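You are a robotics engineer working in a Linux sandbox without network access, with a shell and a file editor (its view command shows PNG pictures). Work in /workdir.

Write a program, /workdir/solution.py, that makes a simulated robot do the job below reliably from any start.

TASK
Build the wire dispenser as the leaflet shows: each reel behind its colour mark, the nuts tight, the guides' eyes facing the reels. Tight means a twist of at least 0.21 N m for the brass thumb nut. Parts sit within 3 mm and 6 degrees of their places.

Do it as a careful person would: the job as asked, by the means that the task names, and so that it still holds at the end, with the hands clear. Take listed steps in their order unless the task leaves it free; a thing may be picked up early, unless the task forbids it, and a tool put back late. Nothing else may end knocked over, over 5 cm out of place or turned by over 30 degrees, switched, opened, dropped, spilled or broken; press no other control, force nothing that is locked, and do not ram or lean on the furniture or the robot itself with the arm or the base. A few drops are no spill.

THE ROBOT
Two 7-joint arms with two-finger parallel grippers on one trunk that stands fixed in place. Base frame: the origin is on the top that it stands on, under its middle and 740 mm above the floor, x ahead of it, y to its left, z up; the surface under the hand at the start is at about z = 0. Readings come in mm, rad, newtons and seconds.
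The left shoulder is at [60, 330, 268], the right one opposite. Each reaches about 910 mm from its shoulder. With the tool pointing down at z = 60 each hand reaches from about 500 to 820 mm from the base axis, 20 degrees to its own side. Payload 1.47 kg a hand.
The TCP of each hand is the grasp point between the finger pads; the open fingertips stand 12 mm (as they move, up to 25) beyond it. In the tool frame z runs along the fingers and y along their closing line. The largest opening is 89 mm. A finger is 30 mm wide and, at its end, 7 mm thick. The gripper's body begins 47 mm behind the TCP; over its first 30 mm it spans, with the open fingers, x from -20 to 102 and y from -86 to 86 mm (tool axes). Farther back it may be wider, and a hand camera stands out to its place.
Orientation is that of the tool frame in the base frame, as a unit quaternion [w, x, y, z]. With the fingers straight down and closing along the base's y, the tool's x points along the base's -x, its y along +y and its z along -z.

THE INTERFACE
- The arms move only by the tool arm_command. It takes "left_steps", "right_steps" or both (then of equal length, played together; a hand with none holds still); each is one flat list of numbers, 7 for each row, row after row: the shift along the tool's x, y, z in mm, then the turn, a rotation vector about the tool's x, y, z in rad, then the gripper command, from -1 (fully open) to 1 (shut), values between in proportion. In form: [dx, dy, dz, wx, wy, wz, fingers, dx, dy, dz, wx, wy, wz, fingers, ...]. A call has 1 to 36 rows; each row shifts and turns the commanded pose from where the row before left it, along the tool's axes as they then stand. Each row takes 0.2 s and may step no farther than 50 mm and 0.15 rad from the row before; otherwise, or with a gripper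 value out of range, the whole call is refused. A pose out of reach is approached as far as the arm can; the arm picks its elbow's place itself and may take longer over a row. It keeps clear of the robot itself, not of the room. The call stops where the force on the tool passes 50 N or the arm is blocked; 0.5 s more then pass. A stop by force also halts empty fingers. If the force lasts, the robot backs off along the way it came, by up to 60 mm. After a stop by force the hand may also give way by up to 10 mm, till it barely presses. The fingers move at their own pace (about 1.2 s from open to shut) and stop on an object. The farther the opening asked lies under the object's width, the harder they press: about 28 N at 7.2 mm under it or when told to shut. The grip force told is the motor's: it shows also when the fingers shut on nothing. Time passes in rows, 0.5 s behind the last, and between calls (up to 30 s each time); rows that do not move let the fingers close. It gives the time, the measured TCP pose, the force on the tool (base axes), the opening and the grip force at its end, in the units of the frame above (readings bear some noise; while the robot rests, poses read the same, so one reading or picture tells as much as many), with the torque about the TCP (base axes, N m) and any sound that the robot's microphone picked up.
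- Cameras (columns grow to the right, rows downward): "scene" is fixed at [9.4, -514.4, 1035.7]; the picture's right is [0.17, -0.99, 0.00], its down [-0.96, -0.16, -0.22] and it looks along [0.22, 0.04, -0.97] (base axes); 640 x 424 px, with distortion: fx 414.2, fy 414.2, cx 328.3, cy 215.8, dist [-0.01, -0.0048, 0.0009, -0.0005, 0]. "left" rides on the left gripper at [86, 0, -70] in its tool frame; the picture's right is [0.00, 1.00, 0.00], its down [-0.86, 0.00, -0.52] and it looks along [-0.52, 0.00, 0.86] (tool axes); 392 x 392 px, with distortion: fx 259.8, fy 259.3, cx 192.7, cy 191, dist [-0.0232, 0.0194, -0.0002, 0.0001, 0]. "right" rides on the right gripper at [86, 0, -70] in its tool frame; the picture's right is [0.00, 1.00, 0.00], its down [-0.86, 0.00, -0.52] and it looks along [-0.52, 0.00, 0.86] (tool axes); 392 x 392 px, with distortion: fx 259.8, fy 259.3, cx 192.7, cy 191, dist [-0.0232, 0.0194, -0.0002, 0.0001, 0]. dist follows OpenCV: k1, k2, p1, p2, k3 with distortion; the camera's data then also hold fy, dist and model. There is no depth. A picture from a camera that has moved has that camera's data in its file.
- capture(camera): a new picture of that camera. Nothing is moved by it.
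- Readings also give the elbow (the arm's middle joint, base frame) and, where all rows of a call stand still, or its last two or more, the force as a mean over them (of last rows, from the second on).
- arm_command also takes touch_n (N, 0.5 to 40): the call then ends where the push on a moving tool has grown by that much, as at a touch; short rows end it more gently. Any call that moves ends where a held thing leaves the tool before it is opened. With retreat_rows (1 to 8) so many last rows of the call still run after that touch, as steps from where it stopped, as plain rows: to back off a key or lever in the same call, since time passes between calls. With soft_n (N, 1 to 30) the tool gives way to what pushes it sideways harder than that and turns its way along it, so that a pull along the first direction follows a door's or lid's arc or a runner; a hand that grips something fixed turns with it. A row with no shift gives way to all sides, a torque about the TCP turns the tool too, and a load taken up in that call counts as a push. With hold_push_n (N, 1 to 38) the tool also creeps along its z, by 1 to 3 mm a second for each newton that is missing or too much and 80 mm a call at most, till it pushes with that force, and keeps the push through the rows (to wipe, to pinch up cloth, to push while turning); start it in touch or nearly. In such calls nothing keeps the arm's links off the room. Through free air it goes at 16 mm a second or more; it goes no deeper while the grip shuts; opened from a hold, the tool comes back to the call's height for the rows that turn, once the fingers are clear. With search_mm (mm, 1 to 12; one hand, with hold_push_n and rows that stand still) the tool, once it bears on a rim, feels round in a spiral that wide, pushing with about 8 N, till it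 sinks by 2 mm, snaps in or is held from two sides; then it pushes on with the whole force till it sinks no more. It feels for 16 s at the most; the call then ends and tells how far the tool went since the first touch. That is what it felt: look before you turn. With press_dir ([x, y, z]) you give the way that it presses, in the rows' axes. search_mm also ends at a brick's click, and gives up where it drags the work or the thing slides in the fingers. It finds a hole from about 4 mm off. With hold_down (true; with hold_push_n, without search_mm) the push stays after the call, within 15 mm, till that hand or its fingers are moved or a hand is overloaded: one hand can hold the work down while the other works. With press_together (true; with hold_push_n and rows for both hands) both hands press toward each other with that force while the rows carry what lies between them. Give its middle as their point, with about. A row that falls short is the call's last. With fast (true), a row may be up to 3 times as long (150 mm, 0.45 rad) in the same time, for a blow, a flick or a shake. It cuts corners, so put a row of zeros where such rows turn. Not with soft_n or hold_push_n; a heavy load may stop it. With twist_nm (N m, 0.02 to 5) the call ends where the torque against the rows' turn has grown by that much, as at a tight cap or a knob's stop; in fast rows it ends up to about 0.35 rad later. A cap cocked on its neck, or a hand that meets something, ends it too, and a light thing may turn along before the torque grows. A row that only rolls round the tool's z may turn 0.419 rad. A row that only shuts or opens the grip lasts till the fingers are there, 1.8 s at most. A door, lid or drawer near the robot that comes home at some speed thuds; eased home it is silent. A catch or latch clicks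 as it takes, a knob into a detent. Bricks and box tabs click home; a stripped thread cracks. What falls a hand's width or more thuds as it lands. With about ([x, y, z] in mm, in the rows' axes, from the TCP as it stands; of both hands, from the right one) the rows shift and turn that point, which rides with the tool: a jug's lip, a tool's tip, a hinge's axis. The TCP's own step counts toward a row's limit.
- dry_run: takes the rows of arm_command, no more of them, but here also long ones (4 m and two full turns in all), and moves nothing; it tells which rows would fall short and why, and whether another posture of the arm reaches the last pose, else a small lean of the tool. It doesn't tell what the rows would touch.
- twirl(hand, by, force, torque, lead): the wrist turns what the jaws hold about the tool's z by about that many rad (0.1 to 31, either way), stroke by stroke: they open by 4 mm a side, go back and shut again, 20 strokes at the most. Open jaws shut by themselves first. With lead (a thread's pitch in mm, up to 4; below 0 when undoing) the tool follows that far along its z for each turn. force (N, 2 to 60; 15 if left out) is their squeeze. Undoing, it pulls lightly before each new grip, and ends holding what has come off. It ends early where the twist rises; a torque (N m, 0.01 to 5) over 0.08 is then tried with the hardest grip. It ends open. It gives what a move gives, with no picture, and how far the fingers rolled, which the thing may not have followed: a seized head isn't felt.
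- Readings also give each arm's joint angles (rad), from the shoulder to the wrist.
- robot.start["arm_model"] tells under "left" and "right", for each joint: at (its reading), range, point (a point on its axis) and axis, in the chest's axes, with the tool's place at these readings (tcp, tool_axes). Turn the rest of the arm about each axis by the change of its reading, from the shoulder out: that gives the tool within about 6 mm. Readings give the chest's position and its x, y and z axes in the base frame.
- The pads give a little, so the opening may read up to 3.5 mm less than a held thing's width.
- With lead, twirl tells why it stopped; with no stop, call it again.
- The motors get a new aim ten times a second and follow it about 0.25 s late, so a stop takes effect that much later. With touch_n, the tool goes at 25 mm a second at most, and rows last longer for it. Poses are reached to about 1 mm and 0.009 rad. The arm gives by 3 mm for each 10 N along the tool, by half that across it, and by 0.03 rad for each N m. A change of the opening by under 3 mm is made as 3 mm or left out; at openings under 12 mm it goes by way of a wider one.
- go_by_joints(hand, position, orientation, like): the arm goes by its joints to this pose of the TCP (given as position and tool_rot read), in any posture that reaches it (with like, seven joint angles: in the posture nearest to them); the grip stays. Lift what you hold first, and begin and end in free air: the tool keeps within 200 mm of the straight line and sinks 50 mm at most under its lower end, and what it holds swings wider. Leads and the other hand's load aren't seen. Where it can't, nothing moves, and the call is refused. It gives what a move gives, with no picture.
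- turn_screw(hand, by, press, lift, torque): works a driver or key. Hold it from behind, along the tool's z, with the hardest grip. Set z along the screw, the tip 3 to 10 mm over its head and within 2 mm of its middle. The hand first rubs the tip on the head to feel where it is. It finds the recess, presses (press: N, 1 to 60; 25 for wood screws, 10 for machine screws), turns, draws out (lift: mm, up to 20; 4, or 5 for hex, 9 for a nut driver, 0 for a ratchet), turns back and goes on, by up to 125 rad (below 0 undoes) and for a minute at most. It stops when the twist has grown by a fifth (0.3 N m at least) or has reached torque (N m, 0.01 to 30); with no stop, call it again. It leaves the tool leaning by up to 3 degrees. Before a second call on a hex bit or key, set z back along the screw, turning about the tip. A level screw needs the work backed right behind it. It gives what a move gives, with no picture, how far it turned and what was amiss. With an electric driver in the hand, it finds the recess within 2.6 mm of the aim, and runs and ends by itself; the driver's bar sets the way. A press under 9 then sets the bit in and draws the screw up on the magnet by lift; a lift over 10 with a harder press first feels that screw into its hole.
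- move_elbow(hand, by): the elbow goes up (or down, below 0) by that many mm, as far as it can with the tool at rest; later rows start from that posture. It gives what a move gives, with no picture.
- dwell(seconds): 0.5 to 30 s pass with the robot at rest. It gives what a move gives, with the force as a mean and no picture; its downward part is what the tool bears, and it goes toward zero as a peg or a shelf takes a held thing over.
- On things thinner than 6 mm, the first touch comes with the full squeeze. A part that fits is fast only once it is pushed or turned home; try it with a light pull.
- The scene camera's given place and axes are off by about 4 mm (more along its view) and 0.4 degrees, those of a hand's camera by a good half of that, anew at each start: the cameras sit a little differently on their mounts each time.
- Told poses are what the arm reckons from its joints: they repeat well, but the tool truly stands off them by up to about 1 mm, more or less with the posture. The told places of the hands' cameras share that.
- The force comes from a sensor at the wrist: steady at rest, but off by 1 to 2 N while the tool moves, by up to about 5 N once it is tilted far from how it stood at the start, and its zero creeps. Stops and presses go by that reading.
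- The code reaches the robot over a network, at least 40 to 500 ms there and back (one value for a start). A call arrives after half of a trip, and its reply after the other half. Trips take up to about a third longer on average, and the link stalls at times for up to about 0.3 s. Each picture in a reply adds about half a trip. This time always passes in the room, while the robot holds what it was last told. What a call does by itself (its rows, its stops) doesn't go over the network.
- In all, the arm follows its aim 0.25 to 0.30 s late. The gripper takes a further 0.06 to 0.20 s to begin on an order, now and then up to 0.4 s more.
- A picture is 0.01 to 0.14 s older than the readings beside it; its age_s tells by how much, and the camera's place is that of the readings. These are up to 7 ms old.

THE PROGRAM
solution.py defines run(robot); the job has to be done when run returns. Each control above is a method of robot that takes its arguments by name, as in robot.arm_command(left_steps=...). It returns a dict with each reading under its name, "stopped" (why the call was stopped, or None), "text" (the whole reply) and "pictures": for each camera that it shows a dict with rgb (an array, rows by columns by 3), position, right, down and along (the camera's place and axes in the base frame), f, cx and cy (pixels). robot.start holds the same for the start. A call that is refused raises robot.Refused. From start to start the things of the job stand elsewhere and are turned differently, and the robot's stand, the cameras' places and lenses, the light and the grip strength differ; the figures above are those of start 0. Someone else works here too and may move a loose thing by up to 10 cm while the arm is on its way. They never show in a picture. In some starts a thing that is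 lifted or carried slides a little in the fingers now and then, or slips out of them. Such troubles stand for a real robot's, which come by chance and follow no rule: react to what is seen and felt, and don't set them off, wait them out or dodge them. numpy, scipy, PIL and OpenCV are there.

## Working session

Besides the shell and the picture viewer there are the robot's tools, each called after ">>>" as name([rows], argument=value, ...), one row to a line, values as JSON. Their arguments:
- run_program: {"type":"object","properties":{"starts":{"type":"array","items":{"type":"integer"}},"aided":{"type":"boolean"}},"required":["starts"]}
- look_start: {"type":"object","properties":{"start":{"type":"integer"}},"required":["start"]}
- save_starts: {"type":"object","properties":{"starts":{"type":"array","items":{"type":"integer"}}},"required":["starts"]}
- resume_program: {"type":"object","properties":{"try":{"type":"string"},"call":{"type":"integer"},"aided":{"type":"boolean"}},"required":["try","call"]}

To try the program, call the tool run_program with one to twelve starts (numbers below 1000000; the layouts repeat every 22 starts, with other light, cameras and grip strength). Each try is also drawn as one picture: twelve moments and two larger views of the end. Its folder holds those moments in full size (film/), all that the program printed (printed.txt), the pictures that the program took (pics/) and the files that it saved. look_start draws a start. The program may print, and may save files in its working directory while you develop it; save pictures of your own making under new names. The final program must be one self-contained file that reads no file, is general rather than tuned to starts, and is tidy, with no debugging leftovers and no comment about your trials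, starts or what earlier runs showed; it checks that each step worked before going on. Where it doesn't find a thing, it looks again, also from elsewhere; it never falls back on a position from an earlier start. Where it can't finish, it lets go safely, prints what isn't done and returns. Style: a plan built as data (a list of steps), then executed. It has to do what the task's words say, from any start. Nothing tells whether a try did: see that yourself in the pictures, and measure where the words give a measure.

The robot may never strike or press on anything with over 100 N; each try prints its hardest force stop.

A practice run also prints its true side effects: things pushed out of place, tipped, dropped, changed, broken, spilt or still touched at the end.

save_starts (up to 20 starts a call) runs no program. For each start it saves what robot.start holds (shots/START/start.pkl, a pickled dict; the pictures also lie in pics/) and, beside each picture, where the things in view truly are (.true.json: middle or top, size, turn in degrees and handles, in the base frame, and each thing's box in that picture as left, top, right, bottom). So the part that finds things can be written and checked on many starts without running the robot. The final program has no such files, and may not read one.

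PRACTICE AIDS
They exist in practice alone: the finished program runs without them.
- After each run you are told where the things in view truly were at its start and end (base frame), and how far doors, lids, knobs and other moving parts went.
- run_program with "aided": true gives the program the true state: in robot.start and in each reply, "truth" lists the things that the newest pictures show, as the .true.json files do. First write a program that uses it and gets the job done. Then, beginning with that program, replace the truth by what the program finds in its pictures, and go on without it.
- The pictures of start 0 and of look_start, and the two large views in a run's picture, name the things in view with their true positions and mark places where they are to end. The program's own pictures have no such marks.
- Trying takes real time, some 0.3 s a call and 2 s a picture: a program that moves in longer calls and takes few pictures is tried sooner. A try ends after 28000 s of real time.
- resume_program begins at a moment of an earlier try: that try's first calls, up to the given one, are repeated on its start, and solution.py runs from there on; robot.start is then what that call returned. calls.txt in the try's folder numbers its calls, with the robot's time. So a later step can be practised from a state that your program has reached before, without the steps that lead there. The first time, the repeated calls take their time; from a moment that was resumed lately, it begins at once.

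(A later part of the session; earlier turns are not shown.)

```bash
cd /workdir; cat dev/w0_head.py dev/w1_geo.py dev/w2_things.py dev/w3_arm.py
```

```text
"""Builds the wire dispenser with the right arm and its hand camera.

Lengths are in mm and angles in degrees, in the robot's base frame. A pose of the hand is
[x, y, z, azimuth, lean]: the TCP, the way the camera's side of the hand points, and how far
the wrist leans toward that side.
"""
import functools
import itertools
import math
from dataclasses import dataclass, field, replace

import cv2
import numpy as np
from scipy import ndimage
from scipy.spatial.transform import Rotation

UP = np.array([0.0, 0.0, 1.0])


class Trouble(Exception):
    """An action did not work; the step that it belongs to may be tried again."""


class Slipped(Trouble):
    """The held part has left the fingers."""


# ---------------------------------------------------------------- geometry

RIM = np.array([[math.cos(angle), math.sin(angle)] for angle in np.arange(32) * math.pi / 16])


def rotation(vector):
    return Rotation.from_rotvec(vector).as_matrix()


def turned(degrees):
    return rotation(UP * math.radians(degrees))


def unit(v):
    return v / np.linalg.norm(v, axis=-1, keepdims=True)


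def heading(degrees):
    return np.array([math.cos(math.radians(degrees)), math.sin(math.radians(degrees)), 0.0])


def bearing(v):
    return math.degrees(math.atan2(v[1], v[0]))


def wrap(degrees, period=360):
    return (degrees + period / 2) % period - period / 2


def apart(a, b):
    """Distance as seen from above."""
    return math.hypot(a[0] - b[0], a[1] - b[1])


def tool_axes(azimuth, lean=0.0):
    return turned(azimuth) @ np.diag([1.0, -1.0, -1.0]) @ rotation([0, -math.radians(lean), 0])


def raised(pose, z):
    return np.r_[pose[:2], z, pose[3:]]


def slab(start, step, half):
    """Where along start + t * step a coordinate enters and leaves -half..half."""
    step = np.where(np.abs(step) < 1e-9, 1e-9, step)
    a, b = (-half - start) / step, (half - start) / step
    return np.minimum(a, b), np.maximum(a, b)


def outside(over):
    """Signed distance from a solid, given how far a point lies beyond each pair of its faces."""
    return np.linalg.norm(np.maximum(over, 0), axis=-1) + np.minimum(over.max(-1), 0)


class Box:
    def __init__(self, middle, axes, half):
        self.middle, self.axes, self.half = np.asarray(middle, float), axes, np.asarray(half, float)
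        self.reach, self.girth = np.linalg.norm(self.half), self.half[:2].max()

    def hides(self, eye, points):
        enter, leave = slab((eye - self.middle) @ self.axes, (points - eye) @ self.axes, self.half)
        enter, leave = enter.max(-1), leave.min(-1)
        return (enter < leave) & (leave > 0) & (enter < 0.998)

    def distance(self, points):
        return outside(np.abs((points - self.middle) @ self.axes) - self.half)

    def hull(self):
        return self.middle + (CORNERS * self.half) @ self.axes.T

    def surface(self, spacing):
        ticks = [np.linspace(-h, h, math.ceil(2 * h / spacing) + 1) for h in self.half]
        grid = np.stack(np.meshgrid(*ticks), -1).reshape(-1, 3)
        return self.middle + grid[(np.abs(grid) > self.half - 1e-6).any(1)] @ self.axes.T


class Cylinder:
    def __init__(self, foot, axis, radius, height):
        self.axis, self.radius, self.half = np.asarray(axis, float), radius, height / 2
        self.middle = np.asarray(foot, float) + self.axis * self.half
        self.reach, self.girth = math.hypot(radius, self.half), radius

    def split(self, vectors):
        along = vectors @ self.axis
        return along, vectors - np.multiply.outer(along, self.axis)

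    def hides(self, eye, points):
        (start_z, start), (step_z, step) = self.split(eye - self.middle), self.split(points - eye)
        a = np.maximum((step * step).sum(-1), 1e-9)
        nearest = -(step @ start) / a
        room = nearest ** 2 - (start @ start - self.radius ** 2) / a
        enter, leave = slab(start_z, step_z, self.half)
        root = np.sqrt(np.maximum(room, 0))
        enter, leave = np.maximum(enter, nearest - root), np.minimum(leave, nearest + root)
        return (room > 0) & (enter < leave) & (leave > 0) & (enter < 0.998)

    def distance(self, points):
        along, across = self.split(points - self.middle)
        return outside(np.stack([np.abs(along) - self.half, np.linalg.norm(across, axis=-1) - self.radius], -1))

    def hull(self):
        across = unit(self.split(np.eye(3)[np.argmin(np.abs(self.axis))])[1])
        rim = self.middle + self.radius * RIM @ [across, np.cross(self.axis, across)]
        return np.vstack([rim - self.half * self.axis, rim + self.half * self.axis])


def clearance(points, solids, enough=25.0):
    """The least distance between the points and the solids, or enough where it is more."""
    least = enough
    for solid in solids:
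        near = points[np.linalg.norm(points - solid.middle, axis=1) < solid.reach + least]
        if len(near):
            least = min(least, solid.distance(near).min())
    return least


# ---------------------------------------------------------------- the kit

PLATE_TOP, SPINDLE_TOP, SOCKET_TOP = 12.0, 91.0, 24.3
LANES = (-88.0, 0.0, 88.0)                      # along the base; each has a spindle, a mark and a socket
SPINDLE_ROW, MARK_ROW, SOCKET_ROW = 28.0, -19.0, -46.0
RACK_FLOOR = 4.0                                # a guide's foot stands this high in its rack
THREAD_LENGTH = 7.0                             # a nut is run down this far
THREAD_PITCH = 1.25


@dataclass(frozen=True)
class Kind:
    """A sort of part, standing as it does in the dispenser; heights count from its foot."""
    name: str
    colour: str
    tiers: tuple        # (radius, bottom, top) of the cylinders that it is made of
    bore: float         # radius
    width: float        # between the fingers
    tips: float         # how far down the fingertips go to take it
    seat: float         # height of its foot in the dispenser

    @property
    def height(self):
        return self.tiers[-1][2]

    @property
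    def radius(self):
        return max(tier[0] for tier in self.tiers)


BRAKE = Kind('brake hub', 'black', ((21, 0, 10), (7.25, 10, 18)), 4.3, 42, 2, 12)
REELS = {colour: Kind(colour + ' wire reel', colour, ((27.8, 0, 3), (25, 3, 43), (27.8, 43, 46)), 8.1, 56, 18, 22)
         for colour in ('yellow', 'white', 'blue')}
CLAMP = Kind('clamp hub', 'red', ((7.25, 0, 8), (16.6, 8, 18)), 4.3, 34, 9, 60)
NUT = Kind('brass thumb nut', 'brass', ((7.25, 0, 4), (14.8, 4, 13), (14.2, 13, 14)), 4.1, 30, 4, 78)
GUIDE = Kind('wire guide', 'white', ((8, 0, 33), (10, 33, 53)), 0, 11, 32, 12)
KIT = {**{kind: 1 for kind in REELS.values()}, GUIDE: 3, BRAKE: 3, CLAMP: 3, NUT: 3}


@dataclass(eq=False)
class Thing:
    """Where a rigid thing is: its z axis runs up from its foot."""
    foot: np.ndarray
    axes: np.ndarray

    @property
    def yaw(self):
        return bearing(self.axes[:, 0])

    def world(self, points):
        return self.foot + np.asarray(points, float) @ self.axes.T

    def moved(self, shift, axes=np.eye(3)):
        return replace(self, foot=shift + axes @ self.foot, axes=axes @ self.axes)


@dataclass(eq=False)
class Part(Thing):
    """A guide's eye looks along its y axis; all other parts are round."""
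    kind: Kind

    @property
    def middle(self):
        return self.world(UP * self.kind.height / 2)

    @property
    def tilt(self):
        return math.degrees(math.acos(np.clip(self.axes[2, 2], -1, 1)))

    @property
    def hull(self):
        return np.vstack([solid.hull() for solid in self.solids()])

    @property
    def lowest(self):
        return self.hull[:, 2].min()

    def solids(self):
        if self.kind is GUIDE:
            return [Box(self.world([0, 0, 17]), self.axes, [5.5, 5.5, 17]),
                    Cylinder(self.world([0, -5.5, 43]), self.axes[:, 1], 10, 11)]
        return [Cylinder(self.world(UP * bottom), self.axes[:, 2], radius, top - bottom)
                for radius, bottom, top in self.kind.tiers]

    def outline(self, view):
        """Of a guide that stands in a socket only the ring shows clearly."""
        socketed = self.kind is GUIDE and self.tilt < 20 and self.foot[2] < SOCKET_TOP - 5
        return view.silhouette(self.solids()[1:] if socketed else self.solids())

    def edges(self, view):
        """The outline, and the rim of the bore where an end faces the camera."""
        edges = [self.outline(view)]
        facing = unit(view.place - self.middle) @ self.axes[:, 2]
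        if self.kind.bore and abs(facing) > 0.5:
            end = self.world(UP * self.kind.height * (facing > 0))
            edges.append(view.silhouette([Cylinder(end, self.axes[:, 2], self.kind.bore, 0)], 0.7))
        return np.hstack(edges)


class Base(Thing):
    """The dispenser's base: x runs along the row of lanes, y from the sockets to the spindles."""

    def seat(self, kind, lane):
        """A part of this kind in its place."""
        row = SOCKET_ROW if kind is GUIDE else SPINDLE_ROW
        return Part(self.world([LANES[lane], row, kind.seat]), self.axes, kind)

    def mark(self, lane):
        return Box(self.world([LANES[lane], MARK_ROW, PLATE_TOP]), self.axes, [20.05, 7.03, 0])

    def solids(self):
        solids = [Box(self.world([0, 0, 5.5]), self.axes, [124.6, 59.55, 5.5])]
        for u in LANES:
            solids.append(Cylinder(self.world([u, SPINDLE_ROW, PLATE_TOP]), UP, 4.5, SPINDLE_TOP - PLATE_TOP))
            solids.append(Box(self.world([u, SOCKET_ROW, SOCKET_TOP - 6]), self.axes, [10.5, 10.5, 6]))
        return solids

    def edges(self, view):
        """The edges of the marks, of the sockets' holes and of the plate's top."""
        holes = [Box(self.world([u, SOCKET_ROW, SOCKET_TOP]), self.axes, [6.05, 6.05, 0]) for u in LANES]
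        plate = Box(self.world([0, 0, PLATE_TOP - 1]), self.axes, [124.6, 59.55, 0])
        faces = [(self.mark(lane), 3) for lane in range(3)] + [(hole, 3) for hole in holes] + [(plate, 8)]
        return np.hstack([view.silhouette([face], spacing) for face, spacing in faces])


@dataclass
class Bench:
    """What is known of the things on the table."""
    base: Base = None
    marks: tuple = ()                               # each lane's colour
    loose: list = field(default_factory=list)       # parts that wait to be taken
    fitted: list = field(default_factory=list)      # (kind, lane) of the parts in the dispenser
    fixtures: list = field(default_factory=list)    # solids of the guides' rack and the leaflet

    def solids(self, but=None):
        """The plate first, then all the rest, but for one loose or fitted part."""
        parts = [part for part in self.loose if part is not but]
        parts += [self.base.seat(*entry) for entry in self.fitted if entry != but]
        return self.base.solids() + self.fixtures + [solid for part in parts for solid in part.solids()]


# ---------------------------------------------------------------- the arm

OPEN = 88.8
CRUISE = 165.0          # height of the TCP at which any held part passes over the dispenser
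COLUMN_ROOM = 72.0      # the robot keeps its hand this far from the axis of its column
INNER_RADIUS = 215.0    # nearer to the column than about this, the wrist has to be turned over
POSTURES = [[-0.46, -0.9, -0.32, 2.7, -0.26, 1.32, 1.84],       # joint angles from the usual posture ...
            [-0.7, -0.6, -0.3, 2.8, 0.2, 0.2, 1.4],
            [-0.4, -0.72, -0.4, 2.75, 2.4, -0.35, -0.7],
            [0.37, -0.52, -0.88, 2.34, 2.72, -1.19, -0.98]]     # ... to that with the wrist turned over


def fingertip(opening):
    """How far the fingertips stand beyond the TCP: they swing on 55 mm links."""
    return math.sqrt(55.0 ** 2 - (opening / 2 - 8.9) ** 2) - 30.0


def span(x, y, z):
    """A box in the tool's frame from its three ranges."""
    low, high = np.array([x, y, z], float).T
    return Box((low + high) / 2, np.eye(3), np.abs(high - low) / 2)


def finger_boxes(opening):
    half, tip = opening / 2, fingertip(opening)
    return [span((-16, 16), (side * half, side * min(half + thick, 86)), (tip - back, tip - front))
            for side in (-1, 1) for thick, front, back in ((7.5, 0, 12), (14, 12, 45), (30, 45, 60), (50, 60, 95))]


@functools.lru_cache(maxsize=None)
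def hand_points(opening):
    """Points all over the fingers, the gripper's body, its camera and the wrist, in the tool's frame."""
    bulk = [span((-38, 38), (-53, 53), (-160, -90)), span((-57, -28), (-19, 19), (-122, -82)),
            span((75, 110), (-16, 16), (-100, -60)), span((38, 85), (-8, 8), (-128, -88)),
            span((-42, 42), (-42, 42), (-300, -160))]
    near = finger_boxes(opening) + [span((-28, 28), (-53, 53), (-90, -47))]
    return np.vstack([box.surface(6) for box in near] + [box.surface(15) for box in bulk])


def hand_at(pose, opening):
    return pose[:3] + hand_points(round(opening)) @ tool_axes(*pose[3:]).T


class Arm:
    """The right arm. It keeps track of the commanded pose, since rows are steps from there."""

    def __init__(self, robot):
        self.robot, self.reading = robot, robot.start
        self.column = np.array(robot.start['arm_model']['right']['point'][0]) * [1, 1, 0]
        self.fingers = -1.0
        self.aim = self.position, self.axes

    @property
    def position(self):
        return np.array(self.reading['right_position'], float)

    @property
    def axes(self):
        return Rotation.from_quat(np.roll(self.reading['right_tool_rot'], -1)).as_matrix()

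    @property
    def pose(self):
        axes = self.axes
        return np.r_[self.position, bearing(axes[:, 1]) + 90, -math.degrees(math.asin(axes[2, 0]))]

    @property
    def opening(self):
        return self.reading['right_grip_width']

    @property
    def flipped(self):
        return self.reading['right_joint angles'][5] < 0

    def radius(self, point):
        return apart(point, self.column)

    def rows(self, poses, step, turn=0.14):
        """Rows from the commanded pose through the given ones, and a last one at rest."""
        rows, (place, axes) = [], self.aim
        for pose in poses:
            shift = pose[:3] - place
            twist = Rotation.from_matrix(axes.T @ tool_axes(*pose[3:])).as_rotvec()
            count = max(1, math.ceil(max(np.linalg.norm(shift) / step, np.linalg.norm(twist) / turn)))
            for _ in range(count):
                rows.append([*(shift @ axes / count), *(twist / count), self.fingers])
                axes = axes @ rotation(twist / count)
            place = pose[:3]
        return rows + [[0.0] * 6 + [self.fingers]]

    def command(self, rows, **options):
        """Plays rows; True where they all ran."""
        for first in range(0, len(rows), 36):
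            steps = np.ravel(rows[first:first + 36]).tolist()
            self.reading = self.robot.arm_command(right_steps=steps, **options)
            if 'left the tool' in str(self.reading['stopped']):
                self.aim = self.position, self.axes
                raise Slipped('the part has left the fingers')
            if self.reading['stopped'] or 'out of reach' in self.reading['text']:
                return False
        return True

    def move(self, *poses, step=45.0, **options):
        """Goes through the poses in straight lines; True where it got to the last."""
        arrived = self.command(self.rows(poses, step), **options)
        goal = poses[-1][:3].copy(), tool_axes(*poses[-1][3:])
        if arrived:
            self.aim = goal
        elif np.allclose(goal[1], self.aim[1], atol=1e-3) and 'as far along' in str(self.reading['stopped']):
            self.aim = self.position, goal[1]
        else:
            self.aim = self.position, self.axes
        return arrived

    def settle(self, pose):
        """Goes to a near pose and takes out what the readings show it to be off by."""
        self.move(pose)
        for _ in range(2):
            if np.linalg.norm(self.position - pose[:3]) > 0.7:
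                self.aim = self.position, self.aim[1]
                self.move(pose)

    def reaches(self, poses):
        steps = np.ravel(self.rows(poses, step=200.0, turn=0.6)).tolist()
        return 'fall short' not in self.robot.dry_run(right_steps=steps)['text']

    def grip(self, opening):
        self.fingers = float(np.clip(1 - 2 * opening / OPEN, -1, 1))
        self.command([[0.0] * 6 + [self.fingers]])

    def rise(self, z=CRUISE):
        """Straight up, where the hand is lower than z."""
        place, axes = self.aim
        if place[2] < z - 2:
            self.move(np.r_[place[:2], z, self.pose[3:]])

    def feel_in(self, force, search):
        """Presses down, feeling round for the hole; True where the held part has sunk in or is held in it."""
        self.command([[0.0] * 6 + [self.fingers]] * 3, hold_push_n=force, search_mm=search,
                     press_dir=(-UP @ self.aim[1]).tolist())
        self.aim = self.position, self.axes
        return 'held from two sides' in str(self.reading['stopped'])

    def twirl(self, **options):
        self.reading = self.robot.twirl(hand='right', **options)
        self.aim = self.position, self.axes
        self.fingers = float(np.clip(1 - 2 * self.opening / OPEN, -1, 1))

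    def swing_to(self, pose):
        """The turn about the column and the hand's own turn that lead to a pose, and the last joint's angle there."""
        swing = wrap(bearing(pose[:3] - self.column) - bearing(self.position - self.column))
        now = math.degrees(self.reading['right_joint angles'][6])
        then = wrap(now - (pose[3] - self.pose[3] - swing))
        return swing, swing + now - then, then

    def route(self, pose):
        """Poses that lead round the column to a pose at cruising height or above."""
        start = self.pose
        swing, turn, _ = self.swing_to(pose)
        radii = self.radius(start), self.radius(pose)
        count = math.ceil(max(apart(start, pose) / 45, abs(start[2] - pose[2]) / 45, abs(turn) / 24,
                              abs(start[4] - pose[4]) / 16, 0.1))
        poses = []
        for share in np.arange(1, count) / count:
            bulge = min(1.0, 4 * share * (1 - share) * abs(turn) / 60)
            radius = radii[0] + share * (radii[1] - radii[0])
            radius += bulge * (max(radius, INNER_RADIUS) - radius)
            place = self.column + radius * heading(bearing(start[:3] - self.column) + share * swing)
            z, lean = start[[2, 4]] + share * (pose[[2, 4]] - start[[2, 4]])
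            poses.append(np.r_[place[:2], z, start[3] + share * turn, lean])
        return poses + [pose]

    def tool_at(self, angles):
        """The TCP and the tool's axes at these joint angles."""
        model = self.robot.start['arm_model']['right']
        place, axes = np.array(model['tcp'], float), np.array(model['tool_axes'], float).T
        for point, axis, angle in reversed(list(zip(model['point'], model['axis'], np.subtract(angles, model['at'])))):
            turn = rotation(unit(np.array(axis, float)) * angle)
            place, axes = point + turn @ (place - point), turn @ axes
        chest = np.array(self.reading['chest axes'], float).T
        return self.reading['chest position'] + chest @ place, chest @ axes

    def take_posture(self, flipped):
        """Goes to a free place beside the column and there turns the wrist over, or back."""
        postures = POSTURES if flipped else POSTURES[::-1]
        home = self.tool_at(POSTURES[0])[0]
        self.rise()
        self.move(*self.route(np.r_[home, self.pose[3] + self.swing_to(np.r_[home, 0])[0], 0]))
        for angles in postures[-1:] if flipped == self.flipped else postures:
            place, axes = self.tool_at(angles)
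            turn = Rotation.from_matrix(axes)
            try:
                self.reading = self.robot.go_by_joints(hand='right', position=place.tolist(), like=angles,
                                                       orientation=np.roll(turn.as_quat(), 1).tolist())
                self.aim = place, turn.as_matrix()
            except self.robot.Refused:
                continue

    def must_flip(self, point):
        """Whether the elbow cannot fold far enough to bring the TCP there in the usual posture."""
        return self.radius(point) < INNER_RADIUS - 0.4 * max(0.0, point[2] - 65)

    def postures(self, flipped):
        """Brings the arm into one posture after another, the one asked for first; None asks for neither."""
        if flipped in (None, self.flipped):
            yield
        for posture in (bool(flipped), not flipped):
            self.take_posture(posture)
            yield

    def travel(self, pose, then=()):
        """Goes to a pose in free air from which the poses in then are in reach; False where they are not."""
        self.rise()
        route = self.route(pose)
        if not self.reaches(route + list(then)):
            return False
        if not self.move(*route):
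            raise Trouble('the arm was stopped on its way')
        return True

    def park_other(self):
        """Moves the left hand out of the way, to its own side."""
        goal = np.array([330.0, 230.0, 380.0])
        axes = Rotation.from_quat(np.roll(self.reading['left_tool_rot'], -1)).as_matrix()
        shift = (goal - self.reading['left_position']) @ axes
        count = math.ceil(np.linalg.norm(shift) / 45) + 1
        self.reading = self.robot.arm_command(left_steps=[*(shift / count).tolist(), 0.0, 0.0, 0.0, -1.0] * count)
```

```bash
cd /workdir; cat dev/w4_view.py dev/w5_find.py
```

```text
# ---------------------------------------------------------------- pictures

TABLE_GREEN = np.array([0.77, 1.0, 0.88], np.float32)


def ramp(value, none, full):
    return np.clip((value - none) / (full - none), 0, 1)


def colour_maps(rgb):
    """How much each pixel looks like each colour, from 0 to 1; the table's green tells the light."""
    hue, saturation, value = cv2.split(cv2.cvtColor(rgb / 255, cv2.COLOR_RGB2HSV))
    green = (np.abs(hue - 148) < 38) & (saturation > 0.15) & (value > 0.2)
    light = np.median(rgb[green], axis=0) if green.sum() > 500 else 110 * TABLE_GREEN
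    colour = TABLE_GREEN * (cv2.GaussianBlur(rgb, (0, 0), 0.7) + 4) / (light + 4)
    red, blue = np.log(colour[..., 0] / colour[..., 1]), np.log(colour[..., 2] / colour[..., 1])
    bright = colour.max(-1)
    plain = ramp(red, -0.2, -0.1) * ramp(red, 0.3, 0.15) * ramp(blue, -0.4, -0.25) * ramp(blue, 0.25, 0.12)
    gold = ramp(blue, -0.25, -0.45) * ramp(red, 0.65, 0.5) * ramp(red, -0.22, -0.12)
    glare = ramp(rgb[..., 1], 235, 250)
    return {'black': plain * ramp(bright, 1.0, 0.7), 'white': plain * ramp(bright, 0.6, 1.0),
            'yellow': gold, 'brass': np.maximum(gold, glare),
            'red': ramp(red, 0.2, 0.45) * ramp(blue, -0.6, -0.35), 'blue': ramp(blue, 0.1, 0.3),
            'table': ramp(red, -0.1, -0.2) * ramp(blue, 0.1, 0.0)}


class View:
    """One picture of the hand camera, with the tool's pose and the camera's corrected place."""

    def __init__(self, picture, reading, mount):
        self.rgb = picture['rgb'].astype(np.float32)
        self.colours = colour_maps(self.rgb)
        self.focal = np.array([picture['f'], picture.get('fy', picture['f'])], float)
        self.centre = np.array([picture['cx'], picture['cy']], float)
        self.dist = np.array(picture.get('dist', np.zeros(5)), float)
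        left, _, right = np.linalg.svd(np.array([picture['right'], picture['down'], picture['along']], float))
        self.told_axes, self.told_place = left @ right, np.array(picture['position'], float)
        self.set_mount(mount)
        self.tcp = np.array(reading['right_position'], float)
        self.tool = Rotation.from_quat(np.roll(reading['right_tool_rot'], -1)).as_matrix()
        half, tip = max(reading['right_grip_width'], 0) / 2, fingertip(reading['right_grip_width'])
        boxes = [span((-x, x), (side * (half + y0), side * (half + y1)), (tip + z0, tip + z1)) for side in (-1, 1)
                 for x, y0, y1, z0, z1 in ((16.5, 0, 9, -42, 1.5), (16.5, 2, 17, -48, -18), (19, 2, 45, -75, -42))]
        self.fingers = [Box(self.tcp + self.tool @ box.middle, self.tool, box.half) for box in boxes]

    def set_mount(self, mount):
        """mount: the camera's shift and turn against its told place, in its own axes."""
        self.place = self.told_place + mount[:3] @ self.told_axes
        self.axes = rotation(np.radians(mount[3:])) @ self.told_axes

    def project(self, points):
        local = (points - self.place) @ self.axes.T
        flat = np.clip(local[..., :2] / np.maximum(local[..., 2:], 1.0), -2, 2)
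        x, y = flat[..., 0], flat[..., 1]
        k1, k2, p1, p2, k3 = self.dist
        r2 = x * x + y * y
        radial = 1 + r2 * (k1 + r2 * (k2 + r2 * k3))
        bent = np.stack([x * radial + 2 * p1 * x * y + p2 * (r2 + 2 * x * x),
                         y * radial + p1 * (r2 + 2 * y * y) + 2 * p2 * x * y], -1)
        return bent * self.focal + self.centre

    def sees(self, points, solids=()):
        """Which points lie in the picture with neither a finger nor one of the solids before them."""
        pixels = self.project(points)
        seen = np.all((pixels > 4) & (pixels < np.array(self.rgb.shape[1::-1]) - 5), -1)
        for solid in [*self.fingers, *solids]:
            seen[seen] = ~solid.hides(self.place, points[seen])
        return seen

    def silhouette(self, solids, spacing=2.0):
        """Points on the outline that solids show together, and beside each a point just outside it."""
        points, beside = [], []
        for solid in solids:
            corners = solid.hull()
            corners = corners[cv2.convexHull(self.project(corners).astype(np.float32), returnPoints=False)[:, 0]]
            sides = np.roll(corners, -1, axis=0) - corners
            lengths = np.linalg.norm(sides, axis=1) + 1e-9
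            ends = np.cumsum(lengths)
            along = np.arange(spacing / 2, ends[-1], spacing)
            side = np.searchsorted(ends, along)
            rim = corners[side] + sides[side] * (1 - (ends[side] - along) / lengths[side])[:, None]
            outward = unit(np.cross(sides[side], rim - self.place))
            behind = self.place + 2 * (rim + outward - self.place)
            free = ~np.any([other.hides(self.place, behind) for other in solids], axis=0)
            points.append(rim[free])
            beside.append(rim[free] + 0.1 * outward[free])
        return np.array([np.vstack(points), np.vstack(beside)])

    def across(self, outline, image, offsets):
        """An outline's pixels, its outward normals there, and an image's values at offsets along these."""
        pixels, beside = self.project(outline)
        normals = unit(beside - pixels)
        lines = (pixels[:, None] + normals[:, None] * offsets[:, None]).astype(np.float32)
        aside = (normals[:, None, ::-1] * [-1, 1]).astype(np.float32)
        values = sum(cv2.remap(image, lines + step * aside, None, cv2.INTER_LINEAR) for step in (-1, 0, 1)) / 3
        return pixels, normals, values

    def find_edges(self, outline, reach, colour=None):
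        """Looks across an outline, up to reach pixels, for the step out of a colour, or else for any step.

        Returns the normals, how far along them the steps lie from the picture's corner, and which are clear.
        """
        offsets = np.arange(-reach - 1.5, reach + 1.51, 0.5)
        pixels, normals, values = self.across(outline, self.colours[colour] if colour else self.rgb, offsets)
        steps = values[:, :-4] - values[:, 4:]
        steps = 30 * np.maximum(steps, 0) if colour else np.linalg.norm(steps, axis=-1)
        before, step, after, offsets = steps[:, :-2], steps[:, 1:-1], steps[:, 2:], offsets[3:-3]
        score = np.sqrt(step) * np.exp(-0.5 * (offsets / reach) ** 2) * (step >= np.maximum(before, after))
        best = np.arange(len(pixels)), np.argmax(score, axis=1)
        shift = 0.25 * (before - after)[best] / np.minimum((before - 2 * step + after)[best], -1e-6)
        places = (pixels * normals).sum(1) + offsets[best[1]] + np.clip(shift, -0.25, 0.25)
        return normals, places, (score[best] > 0) & (step[best] > 7)


def sightings(lines, views, solids):
    """Each view that shows something of the lines of a thing, with that piece."""
    for view in views:
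        outline = lines(view)
        seen = view.sees(outline[0], solids)
        if seen.sum() >= max(8, 0.15 * len(seen)):
            yield view, outline[:, seen]


def match(part, views, solids):
    """How well a part's outline parts its colour from others, from 0 to 1; less where no view shows most of it."""
    values, most = [np.zeros((1, 2))], 0.0
    for view, outline in sightings(part.outline, views, solids):
        values.append(view.across(outline, view.colours[part.kind.colour], np.array([-2.0, 2.5]))[2])
        most = max(most, outline.shape[1] / part.outline(view).shape[1])
    return float(np.mean(np.vstack(values) @ [1, -1])) * min(1.0, most / 0.7)


def sharpness(part, view):
    """How strong the steps are at a part's upper and lower edges in a view."""
    edges = part.edges(view)
    _, normals, values = view.across(edges, view.rgb, np.array([-1.0, 1.0]))
    steps = np.linalg.norm(values[:, 0] - values[:, 1], axis=1)
    return np.average(np.log(steps + 3), weights=normals[:, 1] ** 4 * view.sees(edges[0]) + 1e-9)


def align(thing, views, solids, spread, reaches, colour=None, mount=None):
    """Moves a thing till its outline lies on the edges in the views; the solids hide what is behind them.

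    spread: by how much it may be off, along and about x, y and z. Six more numbers let the
    camera's mount change too. Returns the thing and the share of its outline that lies on an edge.
    """
    free = np.flatnonzero(spread)
    centre = thing.middle if isinstance(thing, Part) else thing.foot

    def placed(amounts):
        change = np.zeros(len(spread))
        change[free] = amounts * np.take(spread, free)
        for view in views if mount is not None else ():
            view.set_mount(mount + change[6:])
        turn = rotation(np.radians(change[3:6]))
        return thing.moved(centre - turn @ centre + change[:3], turn), change[6:]

    def misses(amounts):
        now = placed(amounts)[0]
        return np.concatenate([(view.project(now.world(points)) * normals).sum(1) - places
                               for view, points, normals, places in edges])

    amounts, support = np.zeros(len(free)), 0.0
    for reach in reaches:
        now, edges, count = placed(amounts)[0], [], 0
        coarse = colour if reach > 2 else None
        for view, outline in sightings(now.outline if coarse else now.edges, views, solids):
            normals, places, clear = view.find_edges(outline, reach, coarse)
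            edges.append((view, (outline[0, clear] - now.foot) @ now.axes, normals[clear], places[clear]))
            count += len(clear)
        if not count:
            return thing, 0.0
        miss = misses(amounts)
        slope = np.column_stack([(misses(amounts + step) - miss) / 1e-3 for step in 1e-3 * np.eye(len(free))])
        step = np.zeros(len(free))
        for _ in range(8):
            weights = 100 * len(edges) / count / (1 + ((miss + slope @ step) / (0.2 * reach)) ** 2)
            step = -np.linalg.solve(slope.T * weights @ slope + np.eye(len(free)), slope.T * weights @ miss + amounts)
        amounts = amounts + step
        support = np.sum(np.abs(miss + slope @ step) < 0.8) / count
    thing, change = placed(amounts)
    if mount is not None:
        mount += change
    return thing, support


# ---------------------------------------------------------------- finding things

CELL = 3.0
GRID = np.stack(np.meshgrid(np.arange(-30, 660, CELL), np.arange(-840, 90, CELL), indexing='ij'), -1)


def top_view(views, colour, z, solids=(), unseen=0.0):
    """A map of the table: how much of a colour the views show at a height over each cell."""
    points = np.dstack([GRID, np.full(GRID.shape[:2], z)])
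    total, count = np.full(GRID.shape[:2], 1e-3 * unseen), np.full(GRID.shape[:2], 1e-3)
    for view in views:
        seen = view.sees(points, solids)
        total += seen * cv2.remap(view.colours[colour], view.project(points).astype(np.float32), None, cv2.INTER_LINEAR)
        count += seen
    return (total / count).astype(np.float32)


def guess_base(views, solids):
    """The two ways that the base can stand on the plate-sized patch that has table all round it."""
    table = top_view(views, 'table', PLATE_TOP, solids, unseen=0.5)
    ticks = np.arange(-52, 53) * CELL
    window = np.stack(np.meshgrid(ticks, ticks, [0.0], indexing='ij'), -1)[:, :, 0]
    guesses = []
    for yaw in range(0, 180, 2):
        beyond = (np.abs(window @ turned(yaw))[..., :2] - [125, 60]).max(-1)
        inside, around = beyond < 0, (beyond > 0) & (beyond < 15)
        score = cv2.filter2D(table, -1, around / around.sum() - inside / inside.sum())
        guesses.append((score.max(), yaw, np.r_[GRID.reshape(-1, 2)[score.argmax()], 0]))
    _, yaw, foot = max(guesses, key=lambda guess: guess[0])
    return [Base(foot, turned(yaw + turn)) for turn in (0, 180)]


def read_marks(base, views):
    """Each lane's colour."""
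    def likeness(lane, colour):
        mark = base.mark(lane)
        points = mark.middle + np.outer(np.arange(-15, 16, 3), base.axes[:, 0])
        return np.median(np.concatenate([
            view.colours[colour][tuple(view.project(points[view.sees(points, base.solids()[1:])]).astype(int).T[::-1])]
            for view in views]))

    return max(itertools.permutations(REELS), key=lambda order: sum(map(likeness, range(3), order)))


def find_leaflet(views, solids):
    """The big white sheet that leans back from its lower edge, as a list of one solid or none."""
    white = ndimage.binary_opening(top_view(views, 'table', 0, solids, unseen=1.0) < 0.4, iterations=8)
    labels, count = ndimage.label(white)
    patches = [GRID[labels == label] for label in range(1, count + 1)]
    if not patches:
        return []
    patch = max(patches, key=lambda cells: len(cells) * (cells[:, 0].mean() > 400))

    def front(yaw):
        depth, along = (patch @ turned(yaw)[:2, :2]).T
        return depth.min(), along[depth < depth.min() + 12]

    yaw = max(range(-45, 46), key=lambda yaw: len(front(yaw)[1]))
    depth, along = front(yaw)
    axes = turned(yaw) @ rotation([0, math.radians(25), 0])
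    edge = turned(yaw) @ [depth - CELL, (along.min() + along.max()) / 2, 0]
    return [Box(edge + axes @ [10, 0, 150], axes, [10, np.ptp(along) / 2 + 30, 150])]


def spots(views, kind, z, solids):
    """Places where a patch of a kind's colour and about its size shows at a height, the clearest first."""
    size = kind.radius / CELL
    share = top_view(views, kind.colour, z, solids)
    score = ndimage.gaussian_filter(share, 0.5 * size) - ndimage.gaussian_filter(share, 1.3 * size)
    peaks = (score == ndimage.maximum_filter(score, round(2 * size))) & (score > 0.12)
    return [np.r_[place, 0] for place in GRID[peaks][np.argsort(-score[peaks])][:12]]


def best_fit(guesses, views, solids, spread, reaches):
    """The part that matches the views best once each guess is aligned, and how well it does."""
    def rated(guess):
        part, support = align(guess, views, solids, spread, reaches, guess.kind.colour)
        free = clearance(part.middle[None], solids) > 4 and part.lowest > -3
        return part, free * math.sqrt(max(0.0, match(part, views, solids)) * support)

    return max(map(rated, guesses), key=lambda found: found[1])


def standing(kind, spot, views, solids):
    """A part that stands at a spot as the kit was laid out."""
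    if kind is GUIDE:
        guesses = [Part(spot + UP * RACK_FLOOR, turned(yaw), kind) for yaw in (0, 45, 90, 135)]
    else:
        guesses = [Part(spot, np.eye(3), kind)]
    return best_fit(guesses, views, solids, (6, 6, 0, 0, 0, 30 * (kind is GUIDE)), (6, 4, 3, 2, 2))


def fallen(kind, spot, views, solids):
    """A part that rests at a spot in any way."""
    ways = [(0, 0), *itertools.product(range(0, 360, 45), (40, 90)), (0, 180)]
    if kind is GUIDE:
        ways = [*itertools.product(range(0, 180, 45), [0]), *itertools.product(range(0, 360, 20), [90])]
    parts = [Part(np.zeros(3), turned(yaw) @ rotation([math.radians(tilt), 0, 0]), kind) for yaw, tilt in ways]
    guesses = [part.moved(spot - raised(part.middle, part.lowest)) for part in parts]
    part, quality = best_fit(guesses, views, solids, (8, 8, 5, 15, 15, 15), (9, 6, 4, 3, 2, 2))
    if kind in REELS.values() and part.tilt > 90:
        part = Part(part.world(UP * kind.height), part.axes * [1, -1, -1], kind)
    if part.tilt < 6:
        part = Part(part.foot, turned(part.yaw), kind)
    return part.moved(-UP * part.lowest * (part.lowest < 3)), quality
```

```bash
cd /workdir; cat dev/w6_eyes.py dev/x_dev.py dev/build.sh
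```

```text
# ---------------------------------------------------------------- the eyes

STATIONS = [[(310, -690, 280, 0, -15), (330, -560, 280, 0, -15), (340, -430, 280, 0, -15),
             (335, -290, 280, 0, -15), (320, -140, 280, 0, -15)],
            [(220, -90, 280, 70, -15), (300, -230, 260, 90, -10), (310, -400, 260, 90, -10),
             (300, -480, 260, -90, -10), (250, -620, 260, -90, -15), (130, -680, 280, -90, -15)]]
CLEAR = 0.55            # a part that matches the pictures this well is taken to be there


class Eyes:
    """Keeps the bench up to date from pictures of the hand camera."""

    def __init__(self, arm, bench):
        self.arm, self.bench = arm, bench
        self.mount = np.zeros(6)
        self.column = [Cylinder(arm.column, UP, 66, 15), Cylinder(arm.column, UP, 48, 330)]

    def look(self):
        return View(self.arm.robot.capture(camera='right')['pictures']['right'], self.arm.reading, self.mount)

    def look_from(self, poses):
        return [self.look() for pose in poses if self.arm.travel(np.array(pose, float))]

    def look_round(self, point, turns):
        """Views from about over a point, with the camera on several sides of it."""
        side = bearing(point - self.arm.column)
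        place = self.arm.column + max(self.arm.radius(point), INNER_RADIUS + 10) * heading(side)
        return self.look_from([*place[:2], CRUISE, side + turn, 0] for turn in turns)

    def screens(self, but=None):
        """All that may hide something: everything but the plate."""
        return self.column + self.bench.solids(but)[1:]

    def survey(self):
        """Finds the base and all loose parts; looks from more places where something is missing."""
        if self.arm.flipped:
            self.arm.take_posture(False)
        bench, views = self.bench, []
        known = bench.loose if bench.marks else None
        for stations in STATIONS:
            views += self.look_from(stations)
            bench.loose = []
            if not self.search_base(views):
                continue
            if not bench.marks:
                views += self.calibrate(views)
                bench.marks = read_marks(bench.base, views)
                bench.fixtures = find_leaflet(views, self.column + bench.base.solids())
            if all([self.find_parts(kind, views, known) for kind in KIT]):
                return
        if not bench.marks:
            raise Trouble('the base is not to be seen')

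    def search_base(self, views):
        """Finds the base wherever it stands; False where the views do not show it."""
        guesses = guess_base(views, self.column) + ([self.bench.base] if self.bench.base else [])
        base, support = max((align(guess, views, self.column + replace(self.bench, base=guess).solids()[1:],
                                   (8, 8, 0, 0, 0, 4), (9, 7, 5, 4, 3, 2)) for guess in guesses), key=lambda found: found[1])
        if support > 0.5:
            self.bench.base = base
        return support > 0.5

    def calibrate(self, views):
        """Works out how the camera sits on the hand from the base seen from all sides; returns the new views."""
        base = self.bench.base
        close = self.look_round(base.foot, (80, 0, -90, -170))
        self.bench.base, _ = align(base, views + close, self.screens(), (5, 5, 0, 0, 0, 2, 3, 3, 4, 0.3, 0.3, 0.3),
                                   (7, 5, 3, 2, 2), mount=self.mount)
        return close

    def find_parts(self, kind, views, known):
        """Adds the loose parts of a kind to the bench; True where none is missing.

        A part that is not where one was known to stand may have fallen, and is looked at closely.
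        """
        bench = self.bench
        missing = KIT[kind] - sum(other is kind for other, _ in bench.fitted)
        if not missing:
            return True
        found = [standing(kind, spot, views, self.screens())
                 for spot in spots(views, kind, kind.height - 3, self.screens())]
        for part, quality in sorted(found, key=lambda entry: -entry[1]):
            stayed = known is None or any(old.kind is kind and old.tilt < 1 and np.linalg.norm(old.foot - part.foot) < 3
                                          for old in known)
            if missing and quality > CLEAR and stayed and clearance(part.middle[None], self.screens()) > 4:
                bench.loose.append(part)
                missing -= 1
                if kind is GUIDE and known is None:
                    bench.fixtures.append(Box(raised(part.foot, 8), part.axes, [27, 15, 8]))
        if missing:
            found = [fallen(kind, spot, views, self.screens()) for spot in spots(views, kind, kind.radius, self.screens())[:5]]
            for part, quality in sorted(found, key=lambda entry: -entry[1]):
                if missing and quality > CLEAR - 0.15:
                    close = self.look_round(part.middle, (100, 0, -100))
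                    part, quality = fallen(kind, raised(part.middle, max(0, part.lowest)), close or views, self.screens())
                    if quality > CLEAR:
                        bench.loose.append(part)
                        missing -= 1
        return not missing

    def find_base(self, view, leeway, held=None):
        """Corrects the base's place, which may be off by about leeway; False where it is not there."""
        screens = self.screens() + (self.in_hand(held).solids() if held else [])
        base, support = align(self.bench.base, [view], screens, (leeway, leeway, 0, 0, 0, leeway / 3),
                              [*range(round(1.5 * leeway), 2, -1), 2, 2])
        if support > 0.6:
            self.bench.base = base
        return support > 0.6

    def find_again(self, part):
        """Corrects a loose part's place; False where it is no longer there."""
        turn = 6 * (part.kind is GUIDE or part.tilt > 1)
        seen, quality = best_fit([part], [self.look()], self.screens(but=part), (3, 3, 0, 0, 0, turn), (6, 4, 3, 2, 2))
        if quality > CLEAR:
            part.foot, part.axes = seen.foot, seen.axes
        return quality > CLEAR

    def in_hand(self, held):
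        return held.moved(self.arm.position, self.arm.axes)

    def find_held(self, held, view):
        """Corrects how far a round part has slid down in the fingers; False where it lies otherwise."""
        part = self.in_hand(held)
        score, slide = max((sharpness(part.moved(-UP * slide), view), slide) for slide in np.arange(-6, 16, 0.5))
        if abs(slide) > 2:
            held.foot = held.foot - slide * UP @ self.arm.axes
        return score > 2.6

    def shows(self, kind, lane, lift=0.0):
        """Whether a fitted part is seen at its place, or lift over it, from here or else from another side."""
        def there(view):
            self.find_base(view, 2)
            part = self.bench.base.seat(kind, lane).moved(UP * lift)
            _, support = align(part, [view], self.screens(but=(kind, lane)), (0.7, 0.7, 1.5, 0, 0, 0), (2, 2))
            return support > (0.42 if kind is GUIDE else 0.52)

        place = self.bench.base.seat(kind, lane).foot
        if apart(self.arm.position, place) < 40 and there(self.look()):
            return True
        return any(there(view) for view in self.look_round(place, (0, 45)))


# ---- dev only: logging
import pickle, time, traceback
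np.set_printoptions(precision=1, suppress=True, linewidth=200, floatmode='fixed', legacy='1.25')
_log = open('trace.txt', 'w')
_say = print
def trace(*a): _say(*a, file=_log, flush=True)
def print(*a): trace('PRINT', *a); _say(*a)
def short(x):
    if isinstance(x, Part): return '<%s %s tilt %.0f yaw %.0f>' % (x.kind.name, x.foot, x.tilt, x.yaw)
    if isinstance(x, Base): return '<base %s %.1f>' % (x.foot[:2], x.yaw)
    if isinstance(x, Kind): return x.name
    if isinstance(x, View): return 'v%d' % x.n
    if isinstance(x, float): return '%.2f' % x
    if isinstance(x, (list, tuple)): return '[' + ' '.join(short(y) for y in x[:9]) + ']'
    if isinstance(x, (int, str, bool, np.ndarray, np.generic)) or x is None: return str(x)
    return '.'
class Spy:
    def __init__(s, robot): s.robot, s.start, s.Refused, s.n, s.truth, s.picture = robot, robot.start, robot.Refused, 0, None, None
    def __getattr__(s, name):
        def call(**k):
            try: r = getattr(s.robot, name)(**k)
            except s.Refused as e: trace('   REFUSED', name, str(e)[:150]); raise
            s.n += 1
            if name == 'capture': s.truth, s.picture = r.get('truth'), r['pictures']['right']; return r
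            if name == 'dry_run':
                if 'fall short' in r['text']: trace('   call', s.n, 'no reach', r['text'][:160].replace('\n', '|'))
                return r
            odd = [l for l in r['text'].split('\n') if not l.startswith(('left', 'right_', 'chest', 'clock', 'truth', 'right joints', 'strokes', 'every row'))]
            if odd: trace('   call', s.n, name, np.array(r['right_position']), ' | '.join(odd).replace('; the commanded pose', '#').split('#')[0][:170])
            return r
        return call
def logged(cls, name, after=lambda s, *a: ''):
    f = getattr(cls, name)
    def g(s, *a, **k):
        r = f(s, *a, **k)
        trace(' ', name, *[short(x) for x in a if short(x) != '.'][:3], '->', short(r), after(s, *a))
        return r
    setattr(cls, name, g)
_look, _count, _qual = Eyes.look, [0], [0]
def look(s):
    v = _look(s); _count[0] += 1; v.n = _count[0]; b = s.bench; spy = s.arm.robot
    pickle.dump({'picture': spy.picture, 'reading': {k: x for k, x in s.arm.reading.items() if k not in ('pictures', 'truth')}, 'truth': spy.truth, 'mount': s.mount.copy(), 'call': spy.n,
                 'fitted': [(k.name, l) for k, l in b.fitted], 'base': b.base and (b.base.foot, b.base.yaw), 'loose': [(p.kind.name, p.foot, p.axes) for p in b.loose]}, open('v%03d.pkl' % v.n, 'wb'))
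    return v
Eyes.look = look
_align, _best, _fallen = align, best_fit, fallen
def align(*a, **k):
    r = _align(*a, **k); _qual[0] = r[1]; return r
def best_fit(*a):
    r = _best(*a); _qual[0] = r[1]; return r
def fallen(kind, spot, views, solids):
    r = _fallen(kind, spot, views, solids); trace('    fallen', short(views), short(r)); return r
logged(Eyes, 'survey', lambda s: 'v%d %s mount %s %s\n     ' % (_count[0], short(s.bench.base), s.mount, s.bench.marks) + ' '.join('%s%s%s' % (p.kind.name[:5], p.foot.round().astype(int).tolist(), '' if p.tilt < 1 else 'TILT%.0f' % p.tilt) for p in s.bench.loose))
logged(Eyes, 'search_base', lambda s, *a: short(s.bench.base))
logged(Eyes, 'find_again', lambda s, *a: 'v%d q %.2f' % (_count[0], _qual[0]))
logged(Eyes, 'find_base', lambda s, *a: '%s q %.2f' % (short(s.bench.base), _qual[0]))
logged(Eyes, 'find_held'); logged(Eyes, 'shows', lambda s, *a: 'v%d q %.2f' % (_count[0], _qual[0]))
logged(Job, 'go_over', lambda s, *a: np.array(s.arm.reading['right_joint angles']))
logged(Job, 'take', lambda s, *a: 'w %.1f' % s.arm.opening); logged(Job, 'put_down'); logged(Arm, 'take_posture'); logged(Arm, 'feel_in')
logged(Job, 'put_in', lambda s, *a: 'foot %s' % (s.eyes.in_hand(s.held).foot - s.bench.base.seat(s.held.kind, a[0]).foot))
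_attempt, _run = Job.attempt, run
def attempt(s, name, *a):
    trace('==', name, 't', s.arm.reading['clock'], 'call', s.arm.robot.n); return _attempt(s, name, *a)
Job.attempt = attempt
def run(robot):
    try: _run(Spy(robot))
    except Exception: trace(traceback.format_exc()); raise
#!/bin/bash
# build.sh [extra dev files]: the final modules plus extras
/workdir/dev/mk.sh w0_head.py w1_geo.py w2_things.py w3_arm.py w4_view.py w5_find.py w6_eyes.py w7_job.py "$@"
```

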